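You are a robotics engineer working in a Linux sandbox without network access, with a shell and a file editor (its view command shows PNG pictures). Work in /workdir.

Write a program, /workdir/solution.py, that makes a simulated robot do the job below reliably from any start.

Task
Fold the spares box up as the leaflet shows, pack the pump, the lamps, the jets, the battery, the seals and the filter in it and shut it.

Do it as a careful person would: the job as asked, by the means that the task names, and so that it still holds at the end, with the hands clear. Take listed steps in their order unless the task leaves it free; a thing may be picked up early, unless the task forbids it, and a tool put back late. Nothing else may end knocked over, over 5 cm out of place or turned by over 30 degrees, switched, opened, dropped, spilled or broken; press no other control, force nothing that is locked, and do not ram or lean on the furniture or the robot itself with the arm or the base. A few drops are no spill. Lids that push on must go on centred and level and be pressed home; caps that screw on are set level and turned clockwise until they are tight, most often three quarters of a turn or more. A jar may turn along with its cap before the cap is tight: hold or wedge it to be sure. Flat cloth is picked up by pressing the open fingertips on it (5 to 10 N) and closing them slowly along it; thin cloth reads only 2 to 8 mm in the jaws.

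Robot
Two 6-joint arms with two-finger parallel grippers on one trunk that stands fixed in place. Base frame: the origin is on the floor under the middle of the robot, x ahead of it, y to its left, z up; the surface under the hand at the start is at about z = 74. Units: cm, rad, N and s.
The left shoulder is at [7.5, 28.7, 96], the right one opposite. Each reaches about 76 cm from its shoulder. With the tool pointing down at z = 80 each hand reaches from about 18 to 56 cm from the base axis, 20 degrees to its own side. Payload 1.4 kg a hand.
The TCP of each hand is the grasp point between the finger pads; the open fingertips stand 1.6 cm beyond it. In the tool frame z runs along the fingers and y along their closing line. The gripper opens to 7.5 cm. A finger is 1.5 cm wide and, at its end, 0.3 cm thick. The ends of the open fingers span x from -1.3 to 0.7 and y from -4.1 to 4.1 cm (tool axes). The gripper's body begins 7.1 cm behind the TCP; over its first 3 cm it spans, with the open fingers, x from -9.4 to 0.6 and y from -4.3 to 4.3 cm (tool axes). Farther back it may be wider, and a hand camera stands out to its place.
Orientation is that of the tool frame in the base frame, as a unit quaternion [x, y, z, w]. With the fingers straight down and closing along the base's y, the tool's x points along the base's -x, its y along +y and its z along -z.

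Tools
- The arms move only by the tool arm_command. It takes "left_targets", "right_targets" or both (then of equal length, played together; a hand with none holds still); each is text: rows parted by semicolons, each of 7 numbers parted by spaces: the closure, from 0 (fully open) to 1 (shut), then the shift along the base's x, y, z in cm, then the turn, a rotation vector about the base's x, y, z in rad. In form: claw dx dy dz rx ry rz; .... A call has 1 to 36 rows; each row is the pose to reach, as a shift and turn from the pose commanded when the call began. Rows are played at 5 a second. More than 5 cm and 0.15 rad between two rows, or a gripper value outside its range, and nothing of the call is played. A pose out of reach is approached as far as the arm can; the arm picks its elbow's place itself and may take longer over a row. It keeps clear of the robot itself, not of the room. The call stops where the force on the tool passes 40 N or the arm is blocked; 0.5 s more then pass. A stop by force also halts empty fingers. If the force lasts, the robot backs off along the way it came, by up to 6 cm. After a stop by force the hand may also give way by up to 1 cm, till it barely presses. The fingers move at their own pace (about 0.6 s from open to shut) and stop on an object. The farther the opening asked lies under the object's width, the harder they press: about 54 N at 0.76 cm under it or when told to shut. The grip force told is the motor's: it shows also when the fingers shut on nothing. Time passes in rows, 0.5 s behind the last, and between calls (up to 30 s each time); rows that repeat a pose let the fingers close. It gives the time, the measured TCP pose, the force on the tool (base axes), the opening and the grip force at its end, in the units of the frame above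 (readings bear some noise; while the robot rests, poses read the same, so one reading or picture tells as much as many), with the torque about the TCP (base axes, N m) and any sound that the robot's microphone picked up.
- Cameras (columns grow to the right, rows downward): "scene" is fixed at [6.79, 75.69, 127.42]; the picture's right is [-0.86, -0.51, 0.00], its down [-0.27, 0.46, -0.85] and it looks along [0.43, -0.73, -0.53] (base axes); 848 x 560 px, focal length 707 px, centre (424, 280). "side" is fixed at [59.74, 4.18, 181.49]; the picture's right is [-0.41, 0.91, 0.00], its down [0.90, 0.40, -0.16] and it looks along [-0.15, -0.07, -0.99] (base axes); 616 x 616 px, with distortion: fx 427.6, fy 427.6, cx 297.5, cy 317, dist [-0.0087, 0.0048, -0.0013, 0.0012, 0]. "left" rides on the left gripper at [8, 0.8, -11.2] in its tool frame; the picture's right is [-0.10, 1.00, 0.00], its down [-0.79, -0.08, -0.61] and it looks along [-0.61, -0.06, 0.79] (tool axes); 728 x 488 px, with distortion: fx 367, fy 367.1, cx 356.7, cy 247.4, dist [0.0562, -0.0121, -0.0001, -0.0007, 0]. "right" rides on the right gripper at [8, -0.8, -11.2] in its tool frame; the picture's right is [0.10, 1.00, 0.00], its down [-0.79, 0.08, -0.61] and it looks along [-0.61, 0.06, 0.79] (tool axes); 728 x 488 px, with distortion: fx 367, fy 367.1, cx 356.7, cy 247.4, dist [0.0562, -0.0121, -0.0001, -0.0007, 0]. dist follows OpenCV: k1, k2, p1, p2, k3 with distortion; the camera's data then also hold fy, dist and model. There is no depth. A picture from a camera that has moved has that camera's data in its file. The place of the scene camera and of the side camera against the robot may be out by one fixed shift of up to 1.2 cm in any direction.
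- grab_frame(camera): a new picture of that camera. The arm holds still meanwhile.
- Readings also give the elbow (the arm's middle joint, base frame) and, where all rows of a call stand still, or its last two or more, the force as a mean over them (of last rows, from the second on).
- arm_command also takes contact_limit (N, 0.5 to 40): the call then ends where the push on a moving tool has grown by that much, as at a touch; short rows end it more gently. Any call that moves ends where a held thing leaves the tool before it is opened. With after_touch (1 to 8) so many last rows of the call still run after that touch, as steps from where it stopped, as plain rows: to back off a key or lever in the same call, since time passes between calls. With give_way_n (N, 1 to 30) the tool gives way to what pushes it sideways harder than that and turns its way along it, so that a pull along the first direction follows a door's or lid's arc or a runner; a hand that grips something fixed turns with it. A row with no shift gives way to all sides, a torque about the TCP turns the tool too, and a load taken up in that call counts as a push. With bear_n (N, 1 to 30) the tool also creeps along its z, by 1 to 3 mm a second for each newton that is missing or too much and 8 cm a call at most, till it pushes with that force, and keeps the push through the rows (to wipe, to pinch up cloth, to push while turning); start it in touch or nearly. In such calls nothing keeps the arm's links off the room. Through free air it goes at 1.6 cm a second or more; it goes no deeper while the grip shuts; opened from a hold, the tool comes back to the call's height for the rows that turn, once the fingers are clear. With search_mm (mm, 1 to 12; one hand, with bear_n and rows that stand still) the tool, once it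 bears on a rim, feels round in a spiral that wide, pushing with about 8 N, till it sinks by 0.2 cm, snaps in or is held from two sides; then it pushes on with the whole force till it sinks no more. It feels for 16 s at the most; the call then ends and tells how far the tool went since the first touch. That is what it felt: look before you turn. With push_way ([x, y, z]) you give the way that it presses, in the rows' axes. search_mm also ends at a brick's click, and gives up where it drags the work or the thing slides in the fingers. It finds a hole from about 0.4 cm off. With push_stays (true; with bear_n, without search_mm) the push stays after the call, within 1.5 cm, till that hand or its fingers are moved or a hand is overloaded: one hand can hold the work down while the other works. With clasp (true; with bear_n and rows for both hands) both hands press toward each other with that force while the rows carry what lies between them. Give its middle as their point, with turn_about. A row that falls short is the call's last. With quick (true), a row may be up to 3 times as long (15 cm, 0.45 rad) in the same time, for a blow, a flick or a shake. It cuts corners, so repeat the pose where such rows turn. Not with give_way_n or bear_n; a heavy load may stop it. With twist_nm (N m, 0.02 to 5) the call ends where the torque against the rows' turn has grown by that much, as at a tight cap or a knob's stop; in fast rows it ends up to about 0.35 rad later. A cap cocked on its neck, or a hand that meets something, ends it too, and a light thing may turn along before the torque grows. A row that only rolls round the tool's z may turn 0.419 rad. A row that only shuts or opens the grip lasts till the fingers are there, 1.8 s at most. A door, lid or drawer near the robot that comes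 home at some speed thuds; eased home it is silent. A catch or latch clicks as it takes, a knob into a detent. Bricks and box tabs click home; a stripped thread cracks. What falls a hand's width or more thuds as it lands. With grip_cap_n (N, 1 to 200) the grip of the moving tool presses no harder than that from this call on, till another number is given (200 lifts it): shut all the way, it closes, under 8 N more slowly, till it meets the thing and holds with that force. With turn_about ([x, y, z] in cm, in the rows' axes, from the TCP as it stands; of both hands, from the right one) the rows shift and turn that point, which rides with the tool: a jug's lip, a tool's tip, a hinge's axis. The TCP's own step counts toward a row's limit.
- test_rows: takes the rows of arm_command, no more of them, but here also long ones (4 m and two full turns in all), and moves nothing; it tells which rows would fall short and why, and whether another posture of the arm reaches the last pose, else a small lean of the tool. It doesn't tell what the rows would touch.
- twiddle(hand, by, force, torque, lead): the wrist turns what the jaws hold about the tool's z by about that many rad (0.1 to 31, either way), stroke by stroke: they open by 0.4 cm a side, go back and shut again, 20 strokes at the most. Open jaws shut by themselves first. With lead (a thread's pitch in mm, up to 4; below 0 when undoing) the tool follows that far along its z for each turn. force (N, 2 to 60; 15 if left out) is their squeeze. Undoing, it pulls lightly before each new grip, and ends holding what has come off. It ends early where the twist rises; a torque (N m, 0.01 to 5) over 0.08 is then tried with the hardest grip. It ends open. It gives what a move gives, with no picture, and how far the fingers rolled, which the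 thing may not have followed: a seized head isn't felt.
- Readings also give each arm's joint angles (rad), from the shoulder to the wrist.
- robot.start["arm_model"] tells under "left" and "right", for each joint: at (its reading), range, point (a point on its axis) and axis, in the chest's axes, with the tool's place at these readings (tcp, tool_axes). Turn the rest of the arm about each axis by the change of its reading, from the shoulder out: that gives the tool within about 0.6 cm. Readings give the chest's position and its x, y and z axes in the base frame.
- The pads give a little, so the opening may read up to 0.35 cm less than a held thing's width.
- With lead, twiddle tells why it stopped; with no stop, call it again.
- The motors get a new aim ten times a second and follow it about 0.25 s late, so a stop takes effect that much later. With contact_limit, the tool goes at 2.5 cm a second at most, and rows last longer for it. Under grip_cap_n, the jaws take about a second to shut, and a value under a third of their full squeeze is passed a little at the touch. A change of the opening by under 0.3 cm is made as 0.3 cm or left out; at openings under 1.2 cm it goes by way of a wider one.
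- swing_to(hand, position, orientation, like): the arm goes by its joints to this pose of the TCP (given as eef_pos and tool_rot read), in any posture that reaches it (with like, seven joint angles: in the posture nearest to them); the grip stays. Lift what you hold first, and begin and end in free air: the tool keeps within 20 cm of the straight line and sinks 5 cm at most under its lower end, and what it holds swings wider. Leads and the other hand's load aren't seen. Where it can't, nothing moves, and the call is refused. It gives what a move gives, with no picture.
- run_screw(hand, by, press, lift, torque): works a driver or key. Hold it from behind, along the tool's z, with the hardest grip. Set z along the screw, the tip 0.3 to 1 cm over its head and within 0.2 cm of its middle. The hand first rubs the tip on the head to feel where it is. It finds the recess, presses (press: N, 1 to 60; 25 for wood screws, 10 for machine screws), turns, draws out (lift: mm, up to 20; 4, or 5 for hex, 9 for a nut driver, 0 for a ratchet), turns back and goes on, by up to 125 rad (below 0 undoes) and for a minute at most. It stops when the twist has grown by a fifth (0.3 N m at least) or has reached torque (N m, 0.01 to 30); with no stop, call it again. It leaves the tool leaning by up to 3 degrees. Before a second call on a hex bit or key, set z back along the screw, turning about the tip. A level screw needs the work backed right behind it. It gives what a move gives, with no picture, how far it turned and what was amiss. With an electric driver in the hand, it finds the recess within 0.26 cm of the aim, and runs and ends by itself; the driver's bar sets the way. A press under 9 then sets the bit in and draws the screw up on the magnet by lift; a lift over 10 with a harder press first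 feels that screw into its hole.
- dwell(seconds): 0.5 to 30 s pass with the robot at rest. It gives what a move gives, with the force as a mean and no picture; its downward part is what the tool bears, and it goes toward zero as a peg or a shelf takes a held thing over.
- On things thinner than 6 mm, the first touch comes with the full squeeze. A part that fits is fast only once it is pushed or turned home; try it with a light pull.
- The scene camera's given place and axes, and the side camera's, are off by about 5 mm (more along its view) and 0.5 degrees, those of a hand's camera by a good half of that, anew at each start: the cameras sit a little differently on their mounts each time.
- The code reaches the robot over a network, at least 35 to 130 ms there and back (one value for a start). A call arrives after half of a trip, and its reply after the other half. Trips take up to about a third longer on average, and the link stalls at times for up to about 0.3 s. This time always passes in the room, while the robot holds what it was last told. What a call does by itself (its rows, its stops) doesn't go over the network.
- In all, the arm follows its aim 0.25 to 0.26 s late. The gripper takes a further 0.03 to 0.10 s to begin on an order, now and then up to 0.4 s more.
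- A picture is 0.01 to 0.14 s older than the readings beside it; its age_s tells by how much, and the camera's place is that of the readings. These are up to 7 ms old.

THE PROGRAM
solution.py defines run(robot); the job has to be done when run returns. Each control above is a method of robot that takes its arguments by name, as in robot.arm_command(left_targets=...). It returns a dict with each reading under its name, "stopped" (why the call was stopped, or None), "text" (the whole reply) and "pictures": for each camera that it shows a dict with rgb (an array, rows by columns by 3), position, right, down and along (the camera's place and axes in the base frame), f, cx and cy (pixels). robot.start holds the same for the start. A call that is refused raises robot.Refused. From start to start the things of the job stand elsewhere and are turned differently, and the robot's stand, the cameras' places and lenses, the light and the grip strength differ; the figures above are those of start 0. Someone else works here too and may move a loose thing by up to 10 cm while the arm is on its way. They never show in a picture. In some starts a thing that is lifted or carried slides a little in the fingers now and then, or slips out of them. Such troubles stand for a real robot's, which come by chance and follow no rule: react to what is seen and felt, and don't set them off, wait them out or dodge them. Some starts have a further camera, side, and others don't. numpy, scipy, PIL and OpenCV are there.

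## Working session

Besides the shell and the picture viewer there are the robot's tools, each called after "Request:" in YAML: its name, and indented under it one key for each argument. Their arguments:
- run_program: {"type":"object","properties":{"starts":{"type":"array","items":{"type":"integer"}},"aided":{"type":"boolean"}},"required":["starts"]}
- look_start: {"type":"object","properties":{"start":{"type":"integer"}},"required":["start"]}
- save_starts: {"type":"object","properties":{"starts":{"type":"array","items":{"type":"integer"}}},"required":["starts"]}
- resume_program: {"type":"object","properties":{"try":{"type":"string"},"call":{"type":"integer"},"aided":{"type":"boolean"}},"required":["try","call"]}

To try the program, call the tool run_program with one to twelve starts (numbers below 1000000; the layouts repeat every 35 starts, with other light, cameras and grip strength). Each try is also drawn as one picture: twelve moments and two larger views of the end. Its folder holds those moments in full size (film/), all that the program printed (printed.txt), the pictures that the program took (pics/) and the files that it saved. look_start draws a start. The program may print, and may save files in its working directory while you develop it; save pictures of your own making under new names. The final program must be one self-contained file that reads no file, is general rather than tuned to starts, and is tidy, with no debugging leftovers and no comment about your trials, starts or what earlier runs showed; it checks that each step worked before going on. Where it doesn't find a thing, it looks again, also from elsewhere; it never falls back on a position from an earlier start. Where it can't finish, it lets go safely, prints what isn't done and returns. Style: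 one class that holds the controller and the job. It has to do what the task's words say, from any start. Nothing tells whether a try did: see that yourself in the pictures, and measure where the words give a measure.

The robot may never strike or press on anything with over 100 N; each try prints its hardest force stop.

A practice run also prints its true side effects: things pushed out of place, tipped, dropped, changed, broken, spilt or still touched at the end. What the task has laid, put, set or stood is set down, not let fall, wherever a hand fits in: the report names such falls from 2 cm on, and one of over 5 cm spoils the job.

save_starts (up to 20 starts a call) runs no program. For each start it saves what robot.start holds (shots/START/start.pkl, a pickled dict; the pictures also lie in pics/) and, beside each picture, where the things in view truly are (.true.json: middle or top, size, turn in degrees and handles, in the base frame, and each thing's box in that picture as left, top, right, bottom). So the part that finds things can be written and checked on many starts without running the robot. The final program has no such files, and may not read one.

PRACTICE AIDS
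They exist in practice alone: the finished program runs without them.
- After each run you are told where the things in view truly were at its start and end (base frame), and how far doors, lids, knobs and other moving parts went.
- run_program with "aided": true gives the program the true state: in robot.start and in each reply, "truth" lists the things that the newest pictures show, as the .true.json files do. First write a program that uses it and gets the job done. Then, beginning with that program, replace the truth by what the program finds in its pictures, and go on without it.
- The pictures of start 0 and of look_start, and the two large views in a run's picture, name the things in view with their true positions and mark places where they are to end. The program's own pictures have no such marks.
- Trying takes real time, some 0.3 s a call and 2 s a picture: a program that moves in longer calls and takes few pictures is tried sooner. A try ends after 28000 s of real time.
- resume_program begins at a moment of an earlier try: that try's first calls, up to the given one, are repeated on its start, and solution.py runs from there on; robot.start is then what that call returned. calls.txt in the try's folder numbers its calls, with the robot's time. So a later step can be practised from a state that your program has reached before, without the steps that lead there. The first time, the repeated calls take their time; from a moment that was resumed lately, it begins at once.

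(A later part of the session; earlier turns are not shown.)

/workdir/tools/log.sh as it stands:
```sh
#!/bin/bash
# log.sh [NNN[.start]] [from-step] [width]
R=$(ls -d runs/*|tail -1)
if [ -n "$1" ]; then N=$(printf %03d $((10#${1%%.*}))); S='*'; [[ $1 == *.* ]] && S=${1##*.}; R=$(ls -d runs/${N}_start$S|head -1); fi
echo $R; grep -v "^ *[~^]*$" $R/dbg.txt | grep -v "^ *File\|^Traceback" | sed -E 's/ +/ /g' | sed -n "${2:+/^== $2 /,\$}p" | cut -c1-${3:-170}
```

```bash
cd /workdir && python3 tools/sum.py 102 | cut -c1-900; tools/log.sh 102.14 9 200 | sed 's/top=[0-9()]* //; s/inner=[0-9()]* //' | grep -v "see \|plan " | head -90
```

```text
# 102_start14 | 0@0: T 28.1 -59.2 64.  m1 box 46.2 -4.14 14.35 | 1@48: pu>T | 2@61: p SL p p b | 3@122: | 4@139: p p p p b cy b | 5@213: | 6@231: t R (k, k) | 7@282: | 8@303: | 9@313: p p p p b | 10@371: p p p b cy b | 11@439: p cy p L | 12@501: U | 13@515: pu | 14@534: la | 15@554: je>T je je>T je | 16@612: ba | 17@631: se | 18@645: fi | 19@660: | 20@666: D U D U w w D U w w w D U cy 
    ! withdraw: the lid doesn't stay shut
 D U cy w w D U w w D U w w w w w w | 21@977:
# 102_start15 | 0@0: T 15.7 -68.4 54.4 m1 box  34.13 -16.45 -2.69 | 1@48: pu>T je>T se>T pu>T | 2@99: p SL SL p p p b | 3@187: | 4@212: p p [STOP] p b cy b | 5@281: | 6@299: t R R (k, k) | 7@393: | 8@412: | 9@429: p p p p [STOP] p b | 10@503: p p [STOP] p b cy b | 11@570: p cy p p [STOP] L | 12@645: U | 13@659: pu | 14@679: la>T la | 15@714: je | 16@731: ba | 17@747: se | 18@762: fi | 19@778: | 20@781: D U | 21@819:
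# 102_start2 | 0@0: T 22.5 -71.6 64.4 m1 box 43.56 -3.75 -0.24 | 1@48: pu>T je>T ba>T fi>T | 2@97: p SL p p b | 3@164: | 4@182: p p p b cy | 5@236: | 6@254: t R (k, k) | 7@303: | 8@320: | 9@330: p p p p [blk] p b | 10@398: p p p b cy | 11@462: p cy p L | 12@525: U | 13@539: pu | 14@554: la | 15@572: je | 16@589: ba | 17@604: se>T se | 18@634: fi | 19@649: | 20@652: D U | 21@693:
# 102_start21 | 0@0: T 32.5 -48. 71.2 m1 box 49.94 6.1  32.69 | 1@48: se>T fi>T | 2@73: p SL SL p p p b | 3@162: | 4@179: p cy p p b cy b | 5@263: | 6@281: t R (k, k) | 7@331: | 8@348: | 9@358: p p p b | 10@404: p cy p p b cy b | 11@480: p cy p L | 12@541: U | 13@555: pu | 14@572: la | 15@589: je>T je | 16@616: ba>T ba | 17@643: se | 18@660: fi>T fi>T fi>T fi | 19@716: | 20@720: D U | 21@759:
# 102_start31 | 0@0: T 22.5 -68.4 54.  m-1 box 39.43 -6.04 39.76 | 1@48: pu>T ba>T se>T fi>T | 2@99: p SL p p [STOP] b | 3@160: | 4@177: p p p b | 5@225: | 6@243: t R (k, k) | 7@292: cy | 8@319: | 9@329: p p p b cy | 10@391: p cy p p b | 11@455: p p L | 12@505: U | 13@519: pu | 14@546: la | 15@563: je | 16@581: ba | 17@601: se | 18@619: fi | 19@633: | 20@637: D U | 21@673:
# 102_start32 | 0@0: T 32.1 -53.6 70.  m1 box 48.21 14.24 34.84 | 1@48: ba>T | 2@67: p SL p p p p p p SL SL p [STOP] b b | 3@239: | 4@259: p cy p p b cy b | 5@339: | 6@356: t cy t R (k, k) | 7@421: | 8@438: | 9@448: p p p p [STOP] p b | 10@528: p p p b cy b | 11@601: p cy p p L | 12@681: U | 13@696: pu pu | 14@727: la | 15@742: s? je>T [STOP] [STOP] je w | 16@803: ba w | 17@822: se | 18@839: fi>T fi | 19@866: | 20@869: D U cy | 21@919:
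# 102_start5 | 0@0: T 27.3 -59.2 64.8 m1 box 53.1 1.29 17.21 | 1@48: je>T | 2@59: p SL p p p b | 3@134: | 4@151: p p p p b cy | 5@217: | 6@234: t R [reach] (k, k) [reach] w w w | 7@296: cy | 8@328: | 9@338: p p p [STOP] b | 10@386: p p p b cy | 11@449: p cy p L | 12@511: U | 13@525: pu | 14@545: la | 15@563: je | 16@581: ba | 17@599: se | 18@614: fi | 19@628: | 20@631: D U | 21@669:
# 102_start6 | 0@0: T 28.1 -61.6 61.6 m1 box 45.79 -1.21 34.67 | 1@48: la>T fi>T | 2@75: p SL SL p p p SL p p b | 3@214: | 4@239: p cy p p b cy | 5@307: | 6@326: t R (k, k) | 7@374: | 8@390: | 9@400: p p p b | 10@449: p p p [STOP] b cy | 11@512: p cy p L | 12@574: U | 13@588: pu | 14@607: la | 15@624: je | 16@645: ba | 17@660: se | 18@674: fi | 19@689: | 20@692: D U | 21@730:
# 102_start7 | 0@0: T 21.7 -64. 58.8 m1 box 43.32 -2.96 -3.12 | 1@48: la>T je>T | 2@74: p SL p p b b | 3@149: | 4@166: p [STOP] p [STOP] p b b | 5@225: | 6@242: t R (k, k) | 7@291: cy | 8@316: | 9@326: p p p b | 10@375: p p [STOP] p b cy | 11@434: p cy p L | 12@492: U | 13@506: pu>T pu | 14@540: la | 15@557: je | 16@571: ba | 17@591: se | 18@606: fi | 19@620: | 20@623: D U | 21@662:
# 102_start9 | 0@0: T 26.5 -63.6 59.6 m1 box 45.18 -9.71 -30.77 | 1@48: pu>T la>T se>T | 2@87: p SL p p p p b | 3@176: cy | 4@201: p p [STOP] p p b b | 5@266: | 6@283: t R (k, k) | 7@333: cy | 8@359: | 9@369: p p p b | 10@412: p p p p b cy | 11@480: p cy p L | 12@543: U | 13@557: pu | 14@578: la | 15@597: je | 16@619: ba | 17@635: se | 18@650: fi | 19@666: | 20@669: D U | 21@706:
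runs/102_start14
== 9 the right wing call 313 t 536
 313 t=536 pry left W+ far wing
 315 look l (39.3,0.1,-4) sh 0.94,0.88/313 dr -0.3,0.1,-0.1 err 0.6,-0.3,-0.3 W+=2(1) B+=95(89) B-=82(89) 
 326 look l (39.3,0.1,-4) sh 0.98,0.88/306 dr -0.3,0.1,-0.2 err 0.6,-0.3,-0.5 W+=9(8) B+=94(89) B-=84(89) 
 328 t=562 pry left W+ far wing
 336 look l (39.4,0.1,-5) sh 0.86,0.86/301 dr -0.4,0.2,-0.1 err 0.7,-0.3,0.4 W+=29(28) B+=94(89) 
 338 t=580 pry left W+ far wing
 346 look l (39.2,0.0,-4) sh 0.73,0.85/297 dr -0.4,0.2,-0.0 err 0.6,-0.3,0.1 W+=50(49) B+=94(88) 
 348 t=599 pry left W+ far wing
 361 look l (39.2,0.0,-4) sh 0.89,0.88/306 dr -0.3,0.2,-0.1 err 0.6,-0.3,0.1 W+=67(68) B+=94(88) 
 363 t=622 bend left W+
 369 look l (40.0,-0.1,-4) sh 0.93,0.88/310 dr -0.2,0.1,-0.1 err 0.6,-0.2,0.0 W+=87(89) B+=94(88) 
== 10 the left wing call 371 t 642
 371 t=642 pry left W- near wing
 372 look l (40.1,-0.1,-4) sh 0.97,0.87/232 dr -0.3,0.1,0.3 err 0.7,-0.2,0.1 B+=94(88) W-=1(1) 
 384 look l (40.1,-0.2,-4) sh 0.90,0.86/214 dr -0.2,-0.1,0.2 err 0.6,-0.2,-0.2 B+=94(88) W-=22(23) 
 386 t=666 pry left W- near wing
 395 look l (40.1,-0.2,-4) sh 0.90,0.87/215 dr -0.1,-0.1,0.3 err 0.6,-0.2,-0.1 B+=95(88) W-=39(39) 
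 397 t=686 pry left W- near wing
 407 look l (40.0,0.0,-4) sh 0.85,0.89/198 dr -0.3,0.0,0.2 err 0.6,-0.1,0.1 B+=95(88) W-=71(72) 
 409 t=706 bend left W-
 409 t=706 carry
 411 look r (40.0,-0.2,-4) sh 0.93,0.87/289 dr 0.4,-0.3,-0.1 err 0.6,-0.3,-0.0 W-=75 
 417 look r (42.8,0.1,20) sh 0.92,0.78/244 dr 0.4,-0.1,-0.1 err 0.6,-0.3,-0.3 W-=71 
 421 look l (42.8,0.1,20) sh 0.81,0.76/241 dr -0.0,-0.2,0.2 err 0.6,-0.3,-0.3 W-=72(72) 
 429 look l (43.1,0.5,21) sh 0.76,0.73/246 dr -0.1,-0.0,0.1 err 0.6,-0.1,-0.3 W-=87(88) 
 431 t=748 bend left W-
 437 look l (43.1,0.9,21) sh 0.73,0.77/266 dr -0.2,-0.0,0.2 err 0.5,-0.0,-0.6 W-=89(90) 
== 11 the lid's flap call 439 t 768
 439 t=768 pry left flap lid
 439 t=768 carry
 441 look r (43.2,0.8,21) sh 0.95,0.81/266 dr 0.4,0.0,-0.1 err 0.6,-0.1,-0.6 flap=-1 
 447 look r (39.2,-0.6,-4) sh 0.95,0.87/305 dr 0.3,-0.5,-0.1 err 0.6,-0.4,-0.2 flap=-0 
 451 look l (39.2,-0.7,-4) sh 0.86,0.84/268 dr 0.0,-0.2,0.0 err 0.6,-0.5,-0.2 flap=-0(0) 
 463 look l (39.2,-0.4,-4) sh 0.86,0.82/220 dr 0.1,-0.2,0.0 err 0.6,-0.3,-0.2 flap=22(23) 
 465 t=808 pry left flap lid
 473 look l (39.2,-0.3,-4) sh 0.84,0.78/241 dr 0.1,-0.2,0.1 err 0.6,-0.3,-0.2 flap=37(37) 
 475 t=827 lift_lid
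 477 look r (39.2,-0.3,-4) sh 0.93,0.82/283 dr 0.2,-0.4,0.0 err 0.6,-0.3,-0.2 flap=36 
 483 look l (39.3,-0.4,-4) sh 0.87,0.74/196 dr -0.0,-0.1,0.1 err 0.7,-0.5,-0.3 flap=36(37) 
 499 look l (39.3,-0.6,-4) sh 0.97,0.93/219 dr -0.1,-0.3,0.1 err 0.7,-0.7,-0.1 back=22 lid=1 
== 12 the back wall call 501 t 869
 501 t=869 push_back_up
 502 look l (39.3,-0.6,-4) sh 0.65,0.76/255 dr 0.0,-0.2,-0.2 err 0.7,-0.7,-0.1 back=22 lid=1 
 513 look r (39.3,-0.5,-4) sh 0.81,0.80/264 dr 0.4,-0.5,0.0 err 0.7,-0.5,-0.1 back=42 lid=-1 
== 13 packing the pump call 515 t 897
 524 look l (39.3,-0.6,-4) sh 0.51,0.68/198 dr -0.0,-0.5,-0.1 err 0.7,-0.6,-0.2 B-=84(89) 
== 14 packing the lamps call 534 t 924
 545 look l (39.3,-0.6,-4) sh 0.43,0.65/209 dr 0.1,-0.3,0.0 err 0.7,-0.7,-0.3 
== 15 packing the jets call 554 t 953
 603 look l (39.3,-0.5,-4) sh 0.49,0.68/204 dr 0.1,-0.4,-0.3 err 0.7,-0.6,-0.2 B+=94(89) 
== 16 packing the battery call 612 t 1047
 622 look r (39.3,-0.6,-4) sh 0.73,0.74/204 dr 0.4,-0.3,-0.3 err 0.7,-0.7,-0.2 
== 17 packing the seals call 631 t 1076
 637 look r (39.3,-0.5,-4) sh 0.87,0.81/248 dr 0.3,-0.6,-0.1 err 0.7,-0.6,-0.2 
== 18 packing the filter call 645 t 1094
 652 look r (39.3,-0.6,-4) sh 0.80,0.79/223 dr 0.3,0.1,-0.1 err 0.7,-0.7,-0.2 
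== 19 seeing that all is packed call 660 t 1116
 661 look r (39.3,-0.5,-4) sh 0.47,0.71/191 dr 0.1,-0.7,-0.1 err 0.7,-0.6,-0.2 
 664 look r (39.3,-0.5,-4) sh 0.44,0.70/205 dr 0.3,-0.5,-0.1 err 0.7,-0.6,-0.1 
== 20 shutting the lid call 666 t 1122
 666 t=1122 lower_lid
 666 t=1122 push_back_up
 667 look r (39.3,-0.6,-4) sh 0.88,0.84/248 dr -0.2,-0.6,0.4 err 0.7,-0.7,-0.2 
 674 look l (39.3,-0.6,-4) sh 0.72,0.78/232 dr 0.1,-0.3,-0.2 err 0.7,-0.7,-0.3 
 683 look r (39.3,-0.5,-4) sh 0.65,0.64/152 dr 0.0,-0.2,0.0 err 0.7,-0.5,-0.1 lid=78(76) 
 686 look r (39.3,-0.6,-4) sh 0.63,0.59/146 dr -0.0,0.1,-0.6 err 0.7,-0.6,-0.1 lid=70(63) 
 706 look l (39.3,-0.4,-4) sh 0.43,0.61/222 dr 0.0,-0.3,0.0 err 0.7,-0.4,-0.2 back=51(52) lid=55(54) flap=85(26) cpu 4.0
 708 look l (39.2,-0.4,-4) sh 0.57,0.73/259 dr -0.1,-0.3,-0.0 err 0.6,-0.4,-0.0 back=52(52) lid=55(54) flap=25(26) cpu 4.4
 710 t=1182 lower_lid
 710 t=1182 push_back_up
 712 look r (39.3,-0.4,-4) sh 0.77,0.79/222 dr 0.0,-0.5,0.3 err 0.7,-0.4,-0.2 back=52 lid=56 flap=21(26) 
 718 look l (39.3,-0.5,-4) sh 0.70,0.76/201 dr 0.1,-0.0,-0.0 err 0.7,-0.5,-0.2 back=51 lid=56 flap=21(26) 
 weak fit 0.28 79
 weak fit 0.45 150
 727 look r (39.7,-1.4,-7) sh 0.93,0.75/240 dr -0.0,0.0,0.3 err 0.6,-0.2,0.1 lid=54(56) W+=88(108) B+=86(124) 
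 741 look l (39.8,-1.7,-7) sh 1.00,0.86/253 dr -0.1,-0.3,0.0 err 0.7,-0.5,0.1 back=51(52) lid=56(54) B+=85(89) 
 744 look l (39.8,-1.8,-7) sh 1.00,0.83/244 dr -0.1,-0.3,0.0 err 0.7,-0.6,0.0 back=50(52) lid=56(54) flap=22(26) B+=85(89) 
 747 t=1240 lower_lid
 747 t=1240 push_back_up
 749 look r (39.8,-1.6,-7) sh 0.70,0.78/223 dr -0.1,-0.6,0.5 err 0.7,-0.4,-0.1 back=51 lid=56(54) flap=23(26) 
 755 look l (39.8,-1.8,-7) sh 0.70,0.78/207 dr 0.1,-0.0,0.0 err 0.7,-0.6,-0.0 back=51 lid=56(54) flap=21(26) B+=84(89) 
 weak fit 0.23 67
 weak fit 0.24 88
 weak fit 0.35 123
 764 look r (40.3,-3.9,-10) sh 0.60,0.65/252 dr 0.2,0.0,-0.1 err 0.7,-0.8,-0.8 back=90(80) lid=38(49) flap=20(26) W+=88(74) B-=85(89) cpu 5.5
 783 look l (40.3,-3.8,-9) sh 0.98,0.81/240 dr -0.2,-0.2,0.0 err 0.7,-0.6,0.2 back=50(52) lid=55(53) flap=22(26) W+=88(75) 
 785 look l (40.3,-3.8,-9) sh 0.98,0.82/244 dr -0.2,-0.3,0.0 err 0.7,-0.6,0.2 back=50(52) lid=56(53) flap=21(26) W+=88(75) 
 787 t=1291 lower_lid
```

```bash
cd /workdir; ls; wc -l src/*
```

```text
dbg.txt
exp
old
pics
runs
shots
solution.py
src
start0
tmp
tools
   299 src/a_head.py
   308 src/b_arm.py
   389 src/c_see.py
   144 src/d_things.py
   586 src/e_fold.py
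   180 src/f_pack.py
    54 src/g_job.py
   158 src/z_dev.py
  2118 total
```

```bash
cd /workdir; cat src/g_job.py; grep -n "def " src/e_fold.py src/c_see.py src/b_arm.py src/d_things.py src/f_pack.py
```

```text
    # ---------------------------------------------------------------- the job

    def steps(self):
        """The job in the leaflet's order; the sides are named as the leaflet names them."""
        yield "finding the blank and the cartons", self.survey
        yield "making room on the table", self.clear_table
        sides = ((self.mirror, "right"), (-self.mirror, "left"))
        for side, word in sides:
            yield f"the {word} side", partial(self.raise_flap, ("side", side))
            yield f"the {word} front ear", partial(self.fold_ear, ("front ear", side))
        yield "the front wall with its top and the inner wall", self.fold_front
        for side, word in sides:
            yield f"the {word} back ear", partial(self.fold_ear, ("back ear", side))
        for side, word in sides:
            yield f"the {word} wing", partial(self.raise_flap, ("wing", side))
        yield "the lid's flap", self.fold_flap
        yield "the back wall", self.raise_back
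        for name in CARTONS:
            yield f"packing the {name}", partial(self.pack, name)
        yield "seeing that all is packed", self.check_packing
        yield "shutting the lid", self.shut_lid

    def withdraw(self):
        """Let go of the work and take both hands clear of it."""
        for hand in HANDS:
            try:
                self.park(hand)
            except (Unfinished, self.robot.Refused) as trouble:
                print(f"The {hand} hand stays where it is: {trouble}")

    def attempt(self, step):
        """Do a step; if it fails, stand back, look at the box afresh and do it once more."""
        try:
            step()
        except (Unfinished, self.robot.Refused) as trouble:
            print(f"Once more, since {trouble}.")
            self.withdraw()
            if self.table is not None:
                self.travel("right", self.overlook("right", 18), 0)
                self.look("right")
            step()

    def run(self):
        steps = self.steps()
        for title, step in steps:
            try:
                self.attempt(step)
            except (Unfinished, self.robot.Refused) as trouble:
                print(f"Stopped: {trouble}. Not done: {'; '.join([title] + [title for title, _ in steps])}.")
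                break
        else:
            print("The box is folded, packed and shut.")
        self.withdraw()
src/e_fold.py:4:    def hinge(self, name, along, **folds):
src/e_fold.py:11:    def edge(self, name, hinge, along):
src/e_fold.py:19:    def station(self, work):
src/e_fold.py:24:    def bring(self, work):
src/e_fold.py:37:    def end_grips(self, hand, boxes):
src/e_fold.py:39:        def grip(box, place, lean):
src/e_fold.py:42:        def fits(box, place, lean):
src/e_fold.py:53:    def slide(self, goal):
src/e_fold.py:90:    def gripping(self, hinge, grip, angle, reach):
src/e_fold.py:94:    def wall_grip(self, names, along, moves):
src/e_fold.py:105:    def pinch(self, hand, grip):
src/e_fold.py:111:    def release(self, hand, grip):
src/e_fold.py:114:    def carry(self, names, along, goal):
src/e_fold.py:116:        def plan():
src/e_fold.py:127:    def prepare(self, hand, work, plan, hold=None):
src/e_fold.py:144:    def pin(self, hand, spot, force):
src/e_fold.py:159:    def hold_flat(self, x, y, force):
src/e_fold.py:165:    def hold_wall(self, force=14):
src/e_fold.py:169:    def grip_wall(self):
src/e_fold.py:181:    def straddle(self, hinge, grip, roll, width, press=0.0, lift=0.0):
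src/e_fold.py:188:    def farthest(self, hand, stance, first, last, lean_cost):
src/e_fold.py:190:        def fits(grip, angle, rise=0):
src/e_fold.py:204:    def land(self, hand, stance, width, height):
src/e_fold.py:214:    def pry(self, hand, name, along, work):
src/e_fold.py:216:        def plan():
src/e_fold.py:240:    def bend(self, hand, name, along):
src/e_fold.py:242:        def plan():
src/e_fold.py:259:    def raise_flap(self, name):
src/e_fold.py:274:    def ear_grip(self, name, flip, angle):
src/e_fold.py:280:    def ear_swing(self, hand, name):
src/e_fold.py:296:    def fold_ear(self, name):
src/e_fold.py:322:    def tilt(self, top):
src/e_fold.py:324:        def plan():
src/e_fold.py:338:    def rolling(self, front, bend, width, force):
src/e_fold.py:346:    def astride(self, width, y, z, roll, force=0):
src/e_fold.py:350:    def front_entry(self):
src/e_fold.py:371:    def roll_front(self):
src/e_fold.py:381:    def lock_front(self):
src/e_fold.py:383:        def squeezing(width):
src/e_fold.py:386:        def pressing(y, z):
src/e_fold.py:406:    def fold_front(self):
src/e_fold.py:423:    def lift_lid(self):
src/e_fold.py:425:        def lifting(grip, back, flap, force=0):
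src/e_fold.py:429:        def plan():
src/e_fold.py:459:    def fold_flap(self):
src/e_fold.py:471:    def nudging(self, back, lid, reach, width, normal=0.0, along=0.0, centre=None, slack=0.0):
src/e_fold.py:482:    def push_back_up(self, hold):
src/e_fold.py:484:        def plan():
src/e_fold.py:496:    def raise_back(self):
src/e_fold.py:516:    def tucking(self, back, lid, flap, normal=0.0, off=0.0):
src/e_fold.py:523:    def lower_lid(self):
src/e_fold.py:540:    def tuck_flap(self):
src/e_fold.py:542:        def aside(target, *shift):
src/e_fold.py:559:    def press_lid(self):
src/e_fold.py:568:    def shut_lid(self):
src/c_see.py:4:    def camera_pose(self, picture):
src/c_see.py:7:    def view(self, camera, picture=None):
src/c_see.py:22:    def place(self, view):
src/c_see.py:29:    def unhidden(self, view):
src/c_see.py:51:    def lens_shift(self, view):
src/c_see.py:61:        def seen(shift):
src/c_see.py:79:    def covered(self, frames, eye, points, margin):
src/c_see.py:92:    def outline(self, view, box, folds, panels=None):
src/c_see.py:120:    def edge_strength(self, view, edges, reach):
src/c_see.py:133:    def fit_box(self, views, box, folds, box_spread, fold_spread, view_spread, reaches, panels=None):
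src/c_see.py:185:    def pivot(self, view):
src/c_see.py:193:    def top_view(self, view, key, grid):
src/c_see.py:198:    def find_box(self, views, yaws, folds):
src/c_see.py:221:    def scan_folds(self, views, box, folds, name):
src/c_see.py:230:        def parts(option, wanted):
src/c_see.py:249:    def track(self, views):
src/c_see.py:251:        def doubt(view):
src/c_see.py:254:        def fit(box, folds, reaches, loose, panels):
src/c_see.py:276:    def look(self, hand):
src/c_see.py:295:    def overlook(self, hand, height=25):
src/c_see.py:300:    def locate_view(self, view):
src/c_see.py:312:    def calibrate(self, sightings):
src/c_see.py:324:        def residuals(x):
src/c_see.py:340:    def survey_poses(self, hand):
src/c_see.py:349:    def find_blank(self):
src/c_see.py:362:    def survey(self):
src/b_arm.py:6:    def __init__(self, robot):
src/b_arm.py:28:    def mirrored(self, frame):
src/b_arm.py:32:    def limb(self, name):
src/b_arm.py:36:    def swap_sides(self):
src/b_arm.py:44:    def model_arms(self):
src/b_arm.py:61:    def joints(self, hand):
src/b_arm.py:64:    def width(self, hand):
src/b_arm.py:67:    def take(self, reading):
src/b_arm.py:71:    def rest(self, seconds):
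src/b_arm.py:76:    def forward(self, hand, joints):
src/b_arm.py:85:    def solve(self, hand, target, joints, error=0.0, limits=None):
src/b_arm.py:106:    def joint_error(self, hand, joints, error=None):
src/b_arm.py:116:    def real(self, hand, joints=None):
src/b_arm.py:121:    def aim(self, hand):
src/b_arm.py:128:    def lean(self, hand, joints, force):
src/b_arm.py:133:    def bearable(self, hand, joints, force):
src/b_arm.py:138:    def motor_angles(self, hand, target, joints, spare=0.01):
src/b_arm.py:148:    def posture(self, hand, target, spare=0.01):
src/b_arm.py:151:    def reaches(self, hand, target, room=0.6):
src/b_arm.py:158:    def bearing(self, hand, point):
src/b_arm.py:163:    def above(self, hand, target, rise):
src/b_arm.py:177:    def rows(self, hand, path, step, elbow_pace=np.inf):
src/b_arm.py:206:    def way(self, hand, here, joints, target, step, change):
src/b_arm.py:208:        def shares(shift, turn):
src/b_arm.py:227:    def play(self, rows, **options):
src/b_arm.py:249:    def take_stock(self, hand):
src/b_arm.py:251:        def astray():
src/b_arm.py:259:    def move(self, hand, *path, step=3.5, **options):
src/b_arm.py:262:    def move_both(self, paths, step=3.5, **options):
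src/b_arm.py:265:    def obstacles(self, but=None):
src/b_arm.py:271:    def travel(self, hand, target, closure, *then, lowest=8.0):
src/b_arm.py:288:    def home(self, hand):
src/b_arm.py:291:    def park(self, hand):
src/b_arm.py:296:    def settle(self, hand, target, tolerance=0.15, axes=(1, 1, 1)):
src/b_arm.py:304:    def lower(self, hand, target, height):
src/d_things.py:4:    def laid_flat(self, view, grid):
src/d_things.py:10:    def find_table(self, views):
src/d_things.py:22:        def first(places, marks):
src/d_things.py:34:    def patches(self, view, name):
src/d_things.py:63:    def fit_carton(self, view, name, points, cut, size):
src/d_things.py:71:        def placed(x):
src/d_things.py:75:        def misses(x):
src/d_things.py:88:    def spot(self, view, name):
src/d_things.py:101:    def in_box(self, frame):
src/d_things.py:105:    def note_cartons(self, views, names=CARTONS):
src/d_things.py:118:    def look_inside(self, names):
src/d_things.py:128:    def search(self, name):
src/f_pack.py:4:    def grips(self, size, rough):
src/f_pack.py:21:    def is_free(self, name, place, margin):
src/f_pack.py:27:    def box_places(self, leeway, name, hand):
src/f_pack.py:39:    def table_places(self, name, hand):
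src/f_pack.py:52:    def in_the_way(self, points, margin):
src/f_pack.py:61:    def plan_move(self, name, leeway=None):
src/f_pack.py:78:    def close_in(self, name, leeway):
src/f_pack.py:99:    def move_carton(self, name, leeway=None):
src/f_pack.py:120:    def carry_carton(self, hand, put):
src/f_pack.py:122:        def holds():
src/f_pack.py:140:    def clear_table(self):
src/f_pack.py:153:    def stowed(self, name):
src/f_pack.py:159:    def pack(self, name):
src/f_pack.py:166:    def check_packing(self):
```

```bash
cd /workdir; sed -n 415,586p src/e_fold.py
```

```text
            if self.folds["front"] > 80 and (clicked or attempt > 2):
                self.working, self.locked = (), [name for name in CREASES if _lineage(name)[-1] != "back" and name[0] != "back ear"]
                self.folds.update(dict.fromkeys(self.locked, 90.0))
                return
        raise Unfinished("the inner wall's tabs don't catch")

    # ---------------------------------------------------------------- the lid

    def lift_lid(self):
        """Pinch the lid's flap, fold it, and lift the lid by it so far that the back wall stays off the table."""
        def lifting(grip, back, flap, force=0):
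            hinge = self.hinge("flap", 0, back=back, lid=0)
            return self.gripping(hinge, grip, flap, 0.5), force * hinge[:3, 2]

        def plan():
            grips = [across(flip, lean) for lean in LEANS[:4] for flip in (1, -1)]
            counts = [next((k for k, stage in enumerate(stages) if not self.reaches("left", lifting(grip, *stage)[0])), len(stages))
                      for grip in grips]
            if max(counts) < 6:
                raise Unfinished("the left hand can't lift the lid")
            grip = grips[np.argmax(counts)]
            return lifting(grip, self.folds["back"], 90)[0], grip, stages[1:max(counts)]

        stages = [(0, 106, 0), (0, 100, 0), (10, 92, 0.5), (20, 85, 1), (30, 77, 1.2), (40, 70, 1.3), (50, 65, 1.4), (60, 62, 1.5), (70, 62, 1.5)]
        _, grip, stages = self.prepare("left", "lid", plan, self.grip_wall)
        at = partial(self.straddle, self.hinge("flap", 0, back=0, lid=0) @ pose((0.3, 0, 0)), grip)
        edge = self.edge("flap", self.hinge("flap", 0), 0)
        wide = edge[0] + 1.1
        self.land("left", at(0, wide, 14, -4), wide, 2 + edge[2] + self.hinge("flap", 0)[2, 3] - TABLE)
        path = [entry for width in np.linspace(wide, 0.3, 7)[1:] for entry in (1 - width / OPENING, at(0, width, 14, -4))]
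        self.move("left", *path, 1, at(0, 0.3, 8), step=1, grip_cap_n=30)
        self.rest(0.6)
        if 0.08 < self.width("left") < 0.7:
            self.move("left", at(16, 0.3, 6), step=1.5)
            self.rest(SETTING)
            self.move("left", *[lifting(grip, *stage) for stage in stages], step=2.5)
            self.rest(3)
            self.move("left", *[lifting(grip, *stage) for stage in stages[-2:3:-1]], lifting(grip, 28, 62)[0], step=2.5)
            self.folds.update(back=23, lid=0, flap=59)
            self.working = ("back",)
        there = self.aim("left")
        self.move("left", 0.5, there, there, there @ pose((0, 0, -6)), step=2.5)
        self.look("left")

    def fold_flap(self):
        """Give the lid's flap a fold that leaves it springy: it holds the lid by pressing on the inner wall."""
        for _ in range(8):
            self.working = ("flap",)
            if self.folds["flap"] < 28:
                self.pry("left", "flap", 0, "lid")
            else:
                self.lift_lid()
                if "back" in self.working and self.folds["back"] + self.folds["lid"] > 13:
                    return
        raise Unfinished("the lid's flap doesn't stay up")

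    def nudging(self, back, lid, reach, width, normal=0.0, along=0.0, centre=None, slack=0.0):
        """The closure, pose and push of the left hand on the lid's outside, its upper fingertip reach from the hinge."""
        frame, total = panel_frames(self.box, {**self.folds, "back": back, "lid": lid})["lid"], back + lid
        place = apply(frame, (0, 28.85, 0)) - (15.4 - reach) * self.box[:3, :3] @ rot("x", max(57, total))[:, 1]
        place -= 7.6 * np.radians(slack) * frame[:3, 2]
        corner = (0, -width / 2 - np.interp(total, (120, 135), (0.3, 0.15)), 0.1)
        target = pose(place, self.box[:3, :3] @ rot("x", -min(45, 180 - total + slack)) @ DOWN, TIP + corner)
        force = normal * frame[:3, 2] + along * frame[:3, 1]
        arm = (place if centre is None else apply(frame, (0, 13.46 + centre, 0))) - apply(target, TIP)
        return 1 - width / OPENING, (target, np.r_[force, np.cross(arm, force)])

    def push_back_up(self, hold):
        """Get the left hand behind the lid and push until the back wall stands."""
        def plan():
            touch = self.nudging(self.folds["back"], self.folds["lid"], 12.8, 0.2)[1][0]
            outside = shifted(touch, self.box[:3, :3] @ (0, 4.5, -0.5))
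            return shifted(outside, (0, 0, 3)), outside, touch

        _, outside, touch = self.prepare("left", "lid", plan, hold)
        stages = [(32, 5, 12.8, 0.2, 1.5), (45, 8, 12.8, 2, 1.5), (60, 8, 12.8, 4, 1.6), (75, 8, 11.5, 6, 1.8, -1), (88, 8, 9, 7.3, 2, -1)]
        stages = [(back, max(lid, self.folds["lid"]), *rest) for back, lid, *rest in stages if back > min(self.folds["back"] + 3, 80)]
        self.move("left", 0.97, self.above("left", outside, 5), outside, grip_cap_n=200)
        self.move("left", touch, step=1.5)
        self.move("left", *[entry for stage in stages for entry in self.nudging(*stage)], step=2.5)

    def raise_back(self):
        self.working = ("back",)
        for _ in range(3):
            self.push_back_up(self.grip_wall)
            lid = self.folds["lid"]
            self.move("left", *self.nudging(90, max(lid, 11), 9, 7.3, 2.5))
            self.rest(SETTING)
            closure, (last, _) = self.nudging(48, lid, 12.8, 0.2)
            away = shifted(last, self.box[:3, :3] @ (0, 3.5, -0.5))
            self.move("left", *self.nudging(75, lid, 11.5, 5), *self.nudging(60, lid, 12.8, 2), closure, last, away,
                      self.above("left", away, 9), step=2.5)
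            self.folds["back"] = 50
            self.park("left")
            self.travel("right", self.overlook("right", 16), 0)
            self.look("right")
            if self.folds["back"] > 30:
                self.working = ()
                return
        raise Unfinished("the back wall doesn't stay up")

    def tucking(self, back, lid, flap, normal=0.0, off=0.0):
        """The pose and push of the right hand's shut fingers on the flap's outside, near its free edge."""
        frame = panel_frames(self.box, {**self.folds, "back": back, "lid": lid, "flap": flap})["flap"]
        corner = (0, np.interp(back + lid + flap, (215, 240), (-0.2, 0.4)), 0.1)
        target = pose(apply(frame, (0, 32.26, -off)), self.box[:3, :3] @ rot("x", 42) @ DOWN, TIP + corner)
        return target, normal * frame[:3, 2] + 0.6 * np.sign(normal) * frame[:3, 1]

    def lower_lid(self):
        """Bring the lid down with the left hand until the flap hangs over the front wall; tells whether it got there."""
        self.push_back_up(self.hold_wall)
        stages = [(lid, 9, 7.3, normal) for lid, normal in ((20, 2.5), (32, 2.7), (45, 3)) if lid > self.folds["lid"]]
        self.move("left", *[entry for stage in stages for entry in self.nudging(90, *stage)],
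                  *self.nudging(90, max(52, self.folds["lid"] + 3), 9, 7.3, 10, -3, 2.2), step=1.3)
        self.move("right", self.aim("right"), shifted(self.aim("right"), self.box[:3, :3] @ (0, -5, 2)), step=2)
        self.move("left", *self.nudging(90, 64, 9, 7.3, 12, -3, 2), step=1)
        self.working = ("lid",)
        for lid, normal in ((64, 7), (60, 3), (54, 3)):
            self.move("left", *self.nudging(90, lid, 9, 7.3, normal, -1, 2), step=1)
            self.folds.update(back=90, lid=63)
            self.look("right")
            if self.folds["back"] + self.folds["lid"] < 162:
                break
        return self.folds["back"] + self.folds["lid"] > 141

    def tuck_flap(self):
        """Press the lid home with the left hand while the right guides the flap in behind the inner wall."""
        def aside(target, *shift):
            return shifted(target, self.box[:3, :3] @ shift)

        angles = [self.folds[name] for name in ("back", "lid", "flap")]
        near = self.tucking(*angles, off=2)[0]
        self.move("right", aside(near, 0, -3, 0), near, step=2)
        self.settle("right", near)
        self.move("right", self.tucking(*angles)[0], step=1)
        for lid, flap, normal in ((64, 72, 5), (65, 88, 5), (67, 106, 6), (72, 106, 7), (77, 104, 8), (80, 100, 8)):
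            push = 0.086 * (flap - 59)
            self.move_both({"left": self.nudging(90, lid, 9, 7.3, normal, 0.3 * push, 1.5, 3),
                            "right": [self.tucking(90, lid, flap, push)]}, step=1)
        off = aside(self.aim("right"), 0, -1.2, 0.6)
        self.move_both({"left": self.nudging(90, 82, 9, 7.3, 10, 0, 4), "right": [off, aside(off, 0, -4, 4)]}, step=1)
        self.move("left", *self.nudging(90, 90, 9, 7.3, 8, 0, 8), step=1)
        self.folds.update(back=88, lid=92, flap=85)

    def press_lid(self):
        """Press the lid home near its front edge; tells whether it went down to the walls."""
        spot = self.box @ pose((0, -5, 5.1), rot("x", 42) @ DOWN, TIP + (0, -0.3, 0.1))
        self.move("right", shifted(spot, (0, 0, 4)), spot, (spot, (0, 0, -8)), step=1.2)
        self.rest(SETTING)
        home = apply(self.real("right"), TIP)[2] < TABLE + 6.2
        self.move("right", spot, shifted(spot, self.box[:3, :3] @ (0, -5, 6)), step=2)
        return home

    def shut_lid(self):
        for _ in range(4):
            home = False
            if self.lower_lid():
                self.tuck_flap()
                home = self.press_lid()
            there = self.aim("left")
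            self.move("left", there, shifted(there, (0, 0, 4)), self.above("left", shifted(there, 5 * self.box[:3, 1]), 16), step=2)
            self.park("right")
            self.rest(2)
            self.working = ("back",)
            self.look("left")
            if self.folds["back"] > 78 and self.folds["back"] + self.folds["lid"] > 170:
                if not home:
                    print("The lid is down, but something under it keeps it from going quite home.")
                return
            self.working = ("back", "flap")
            self.look("left")
        raise Unfinished("the lid doesn't stay shut")
```

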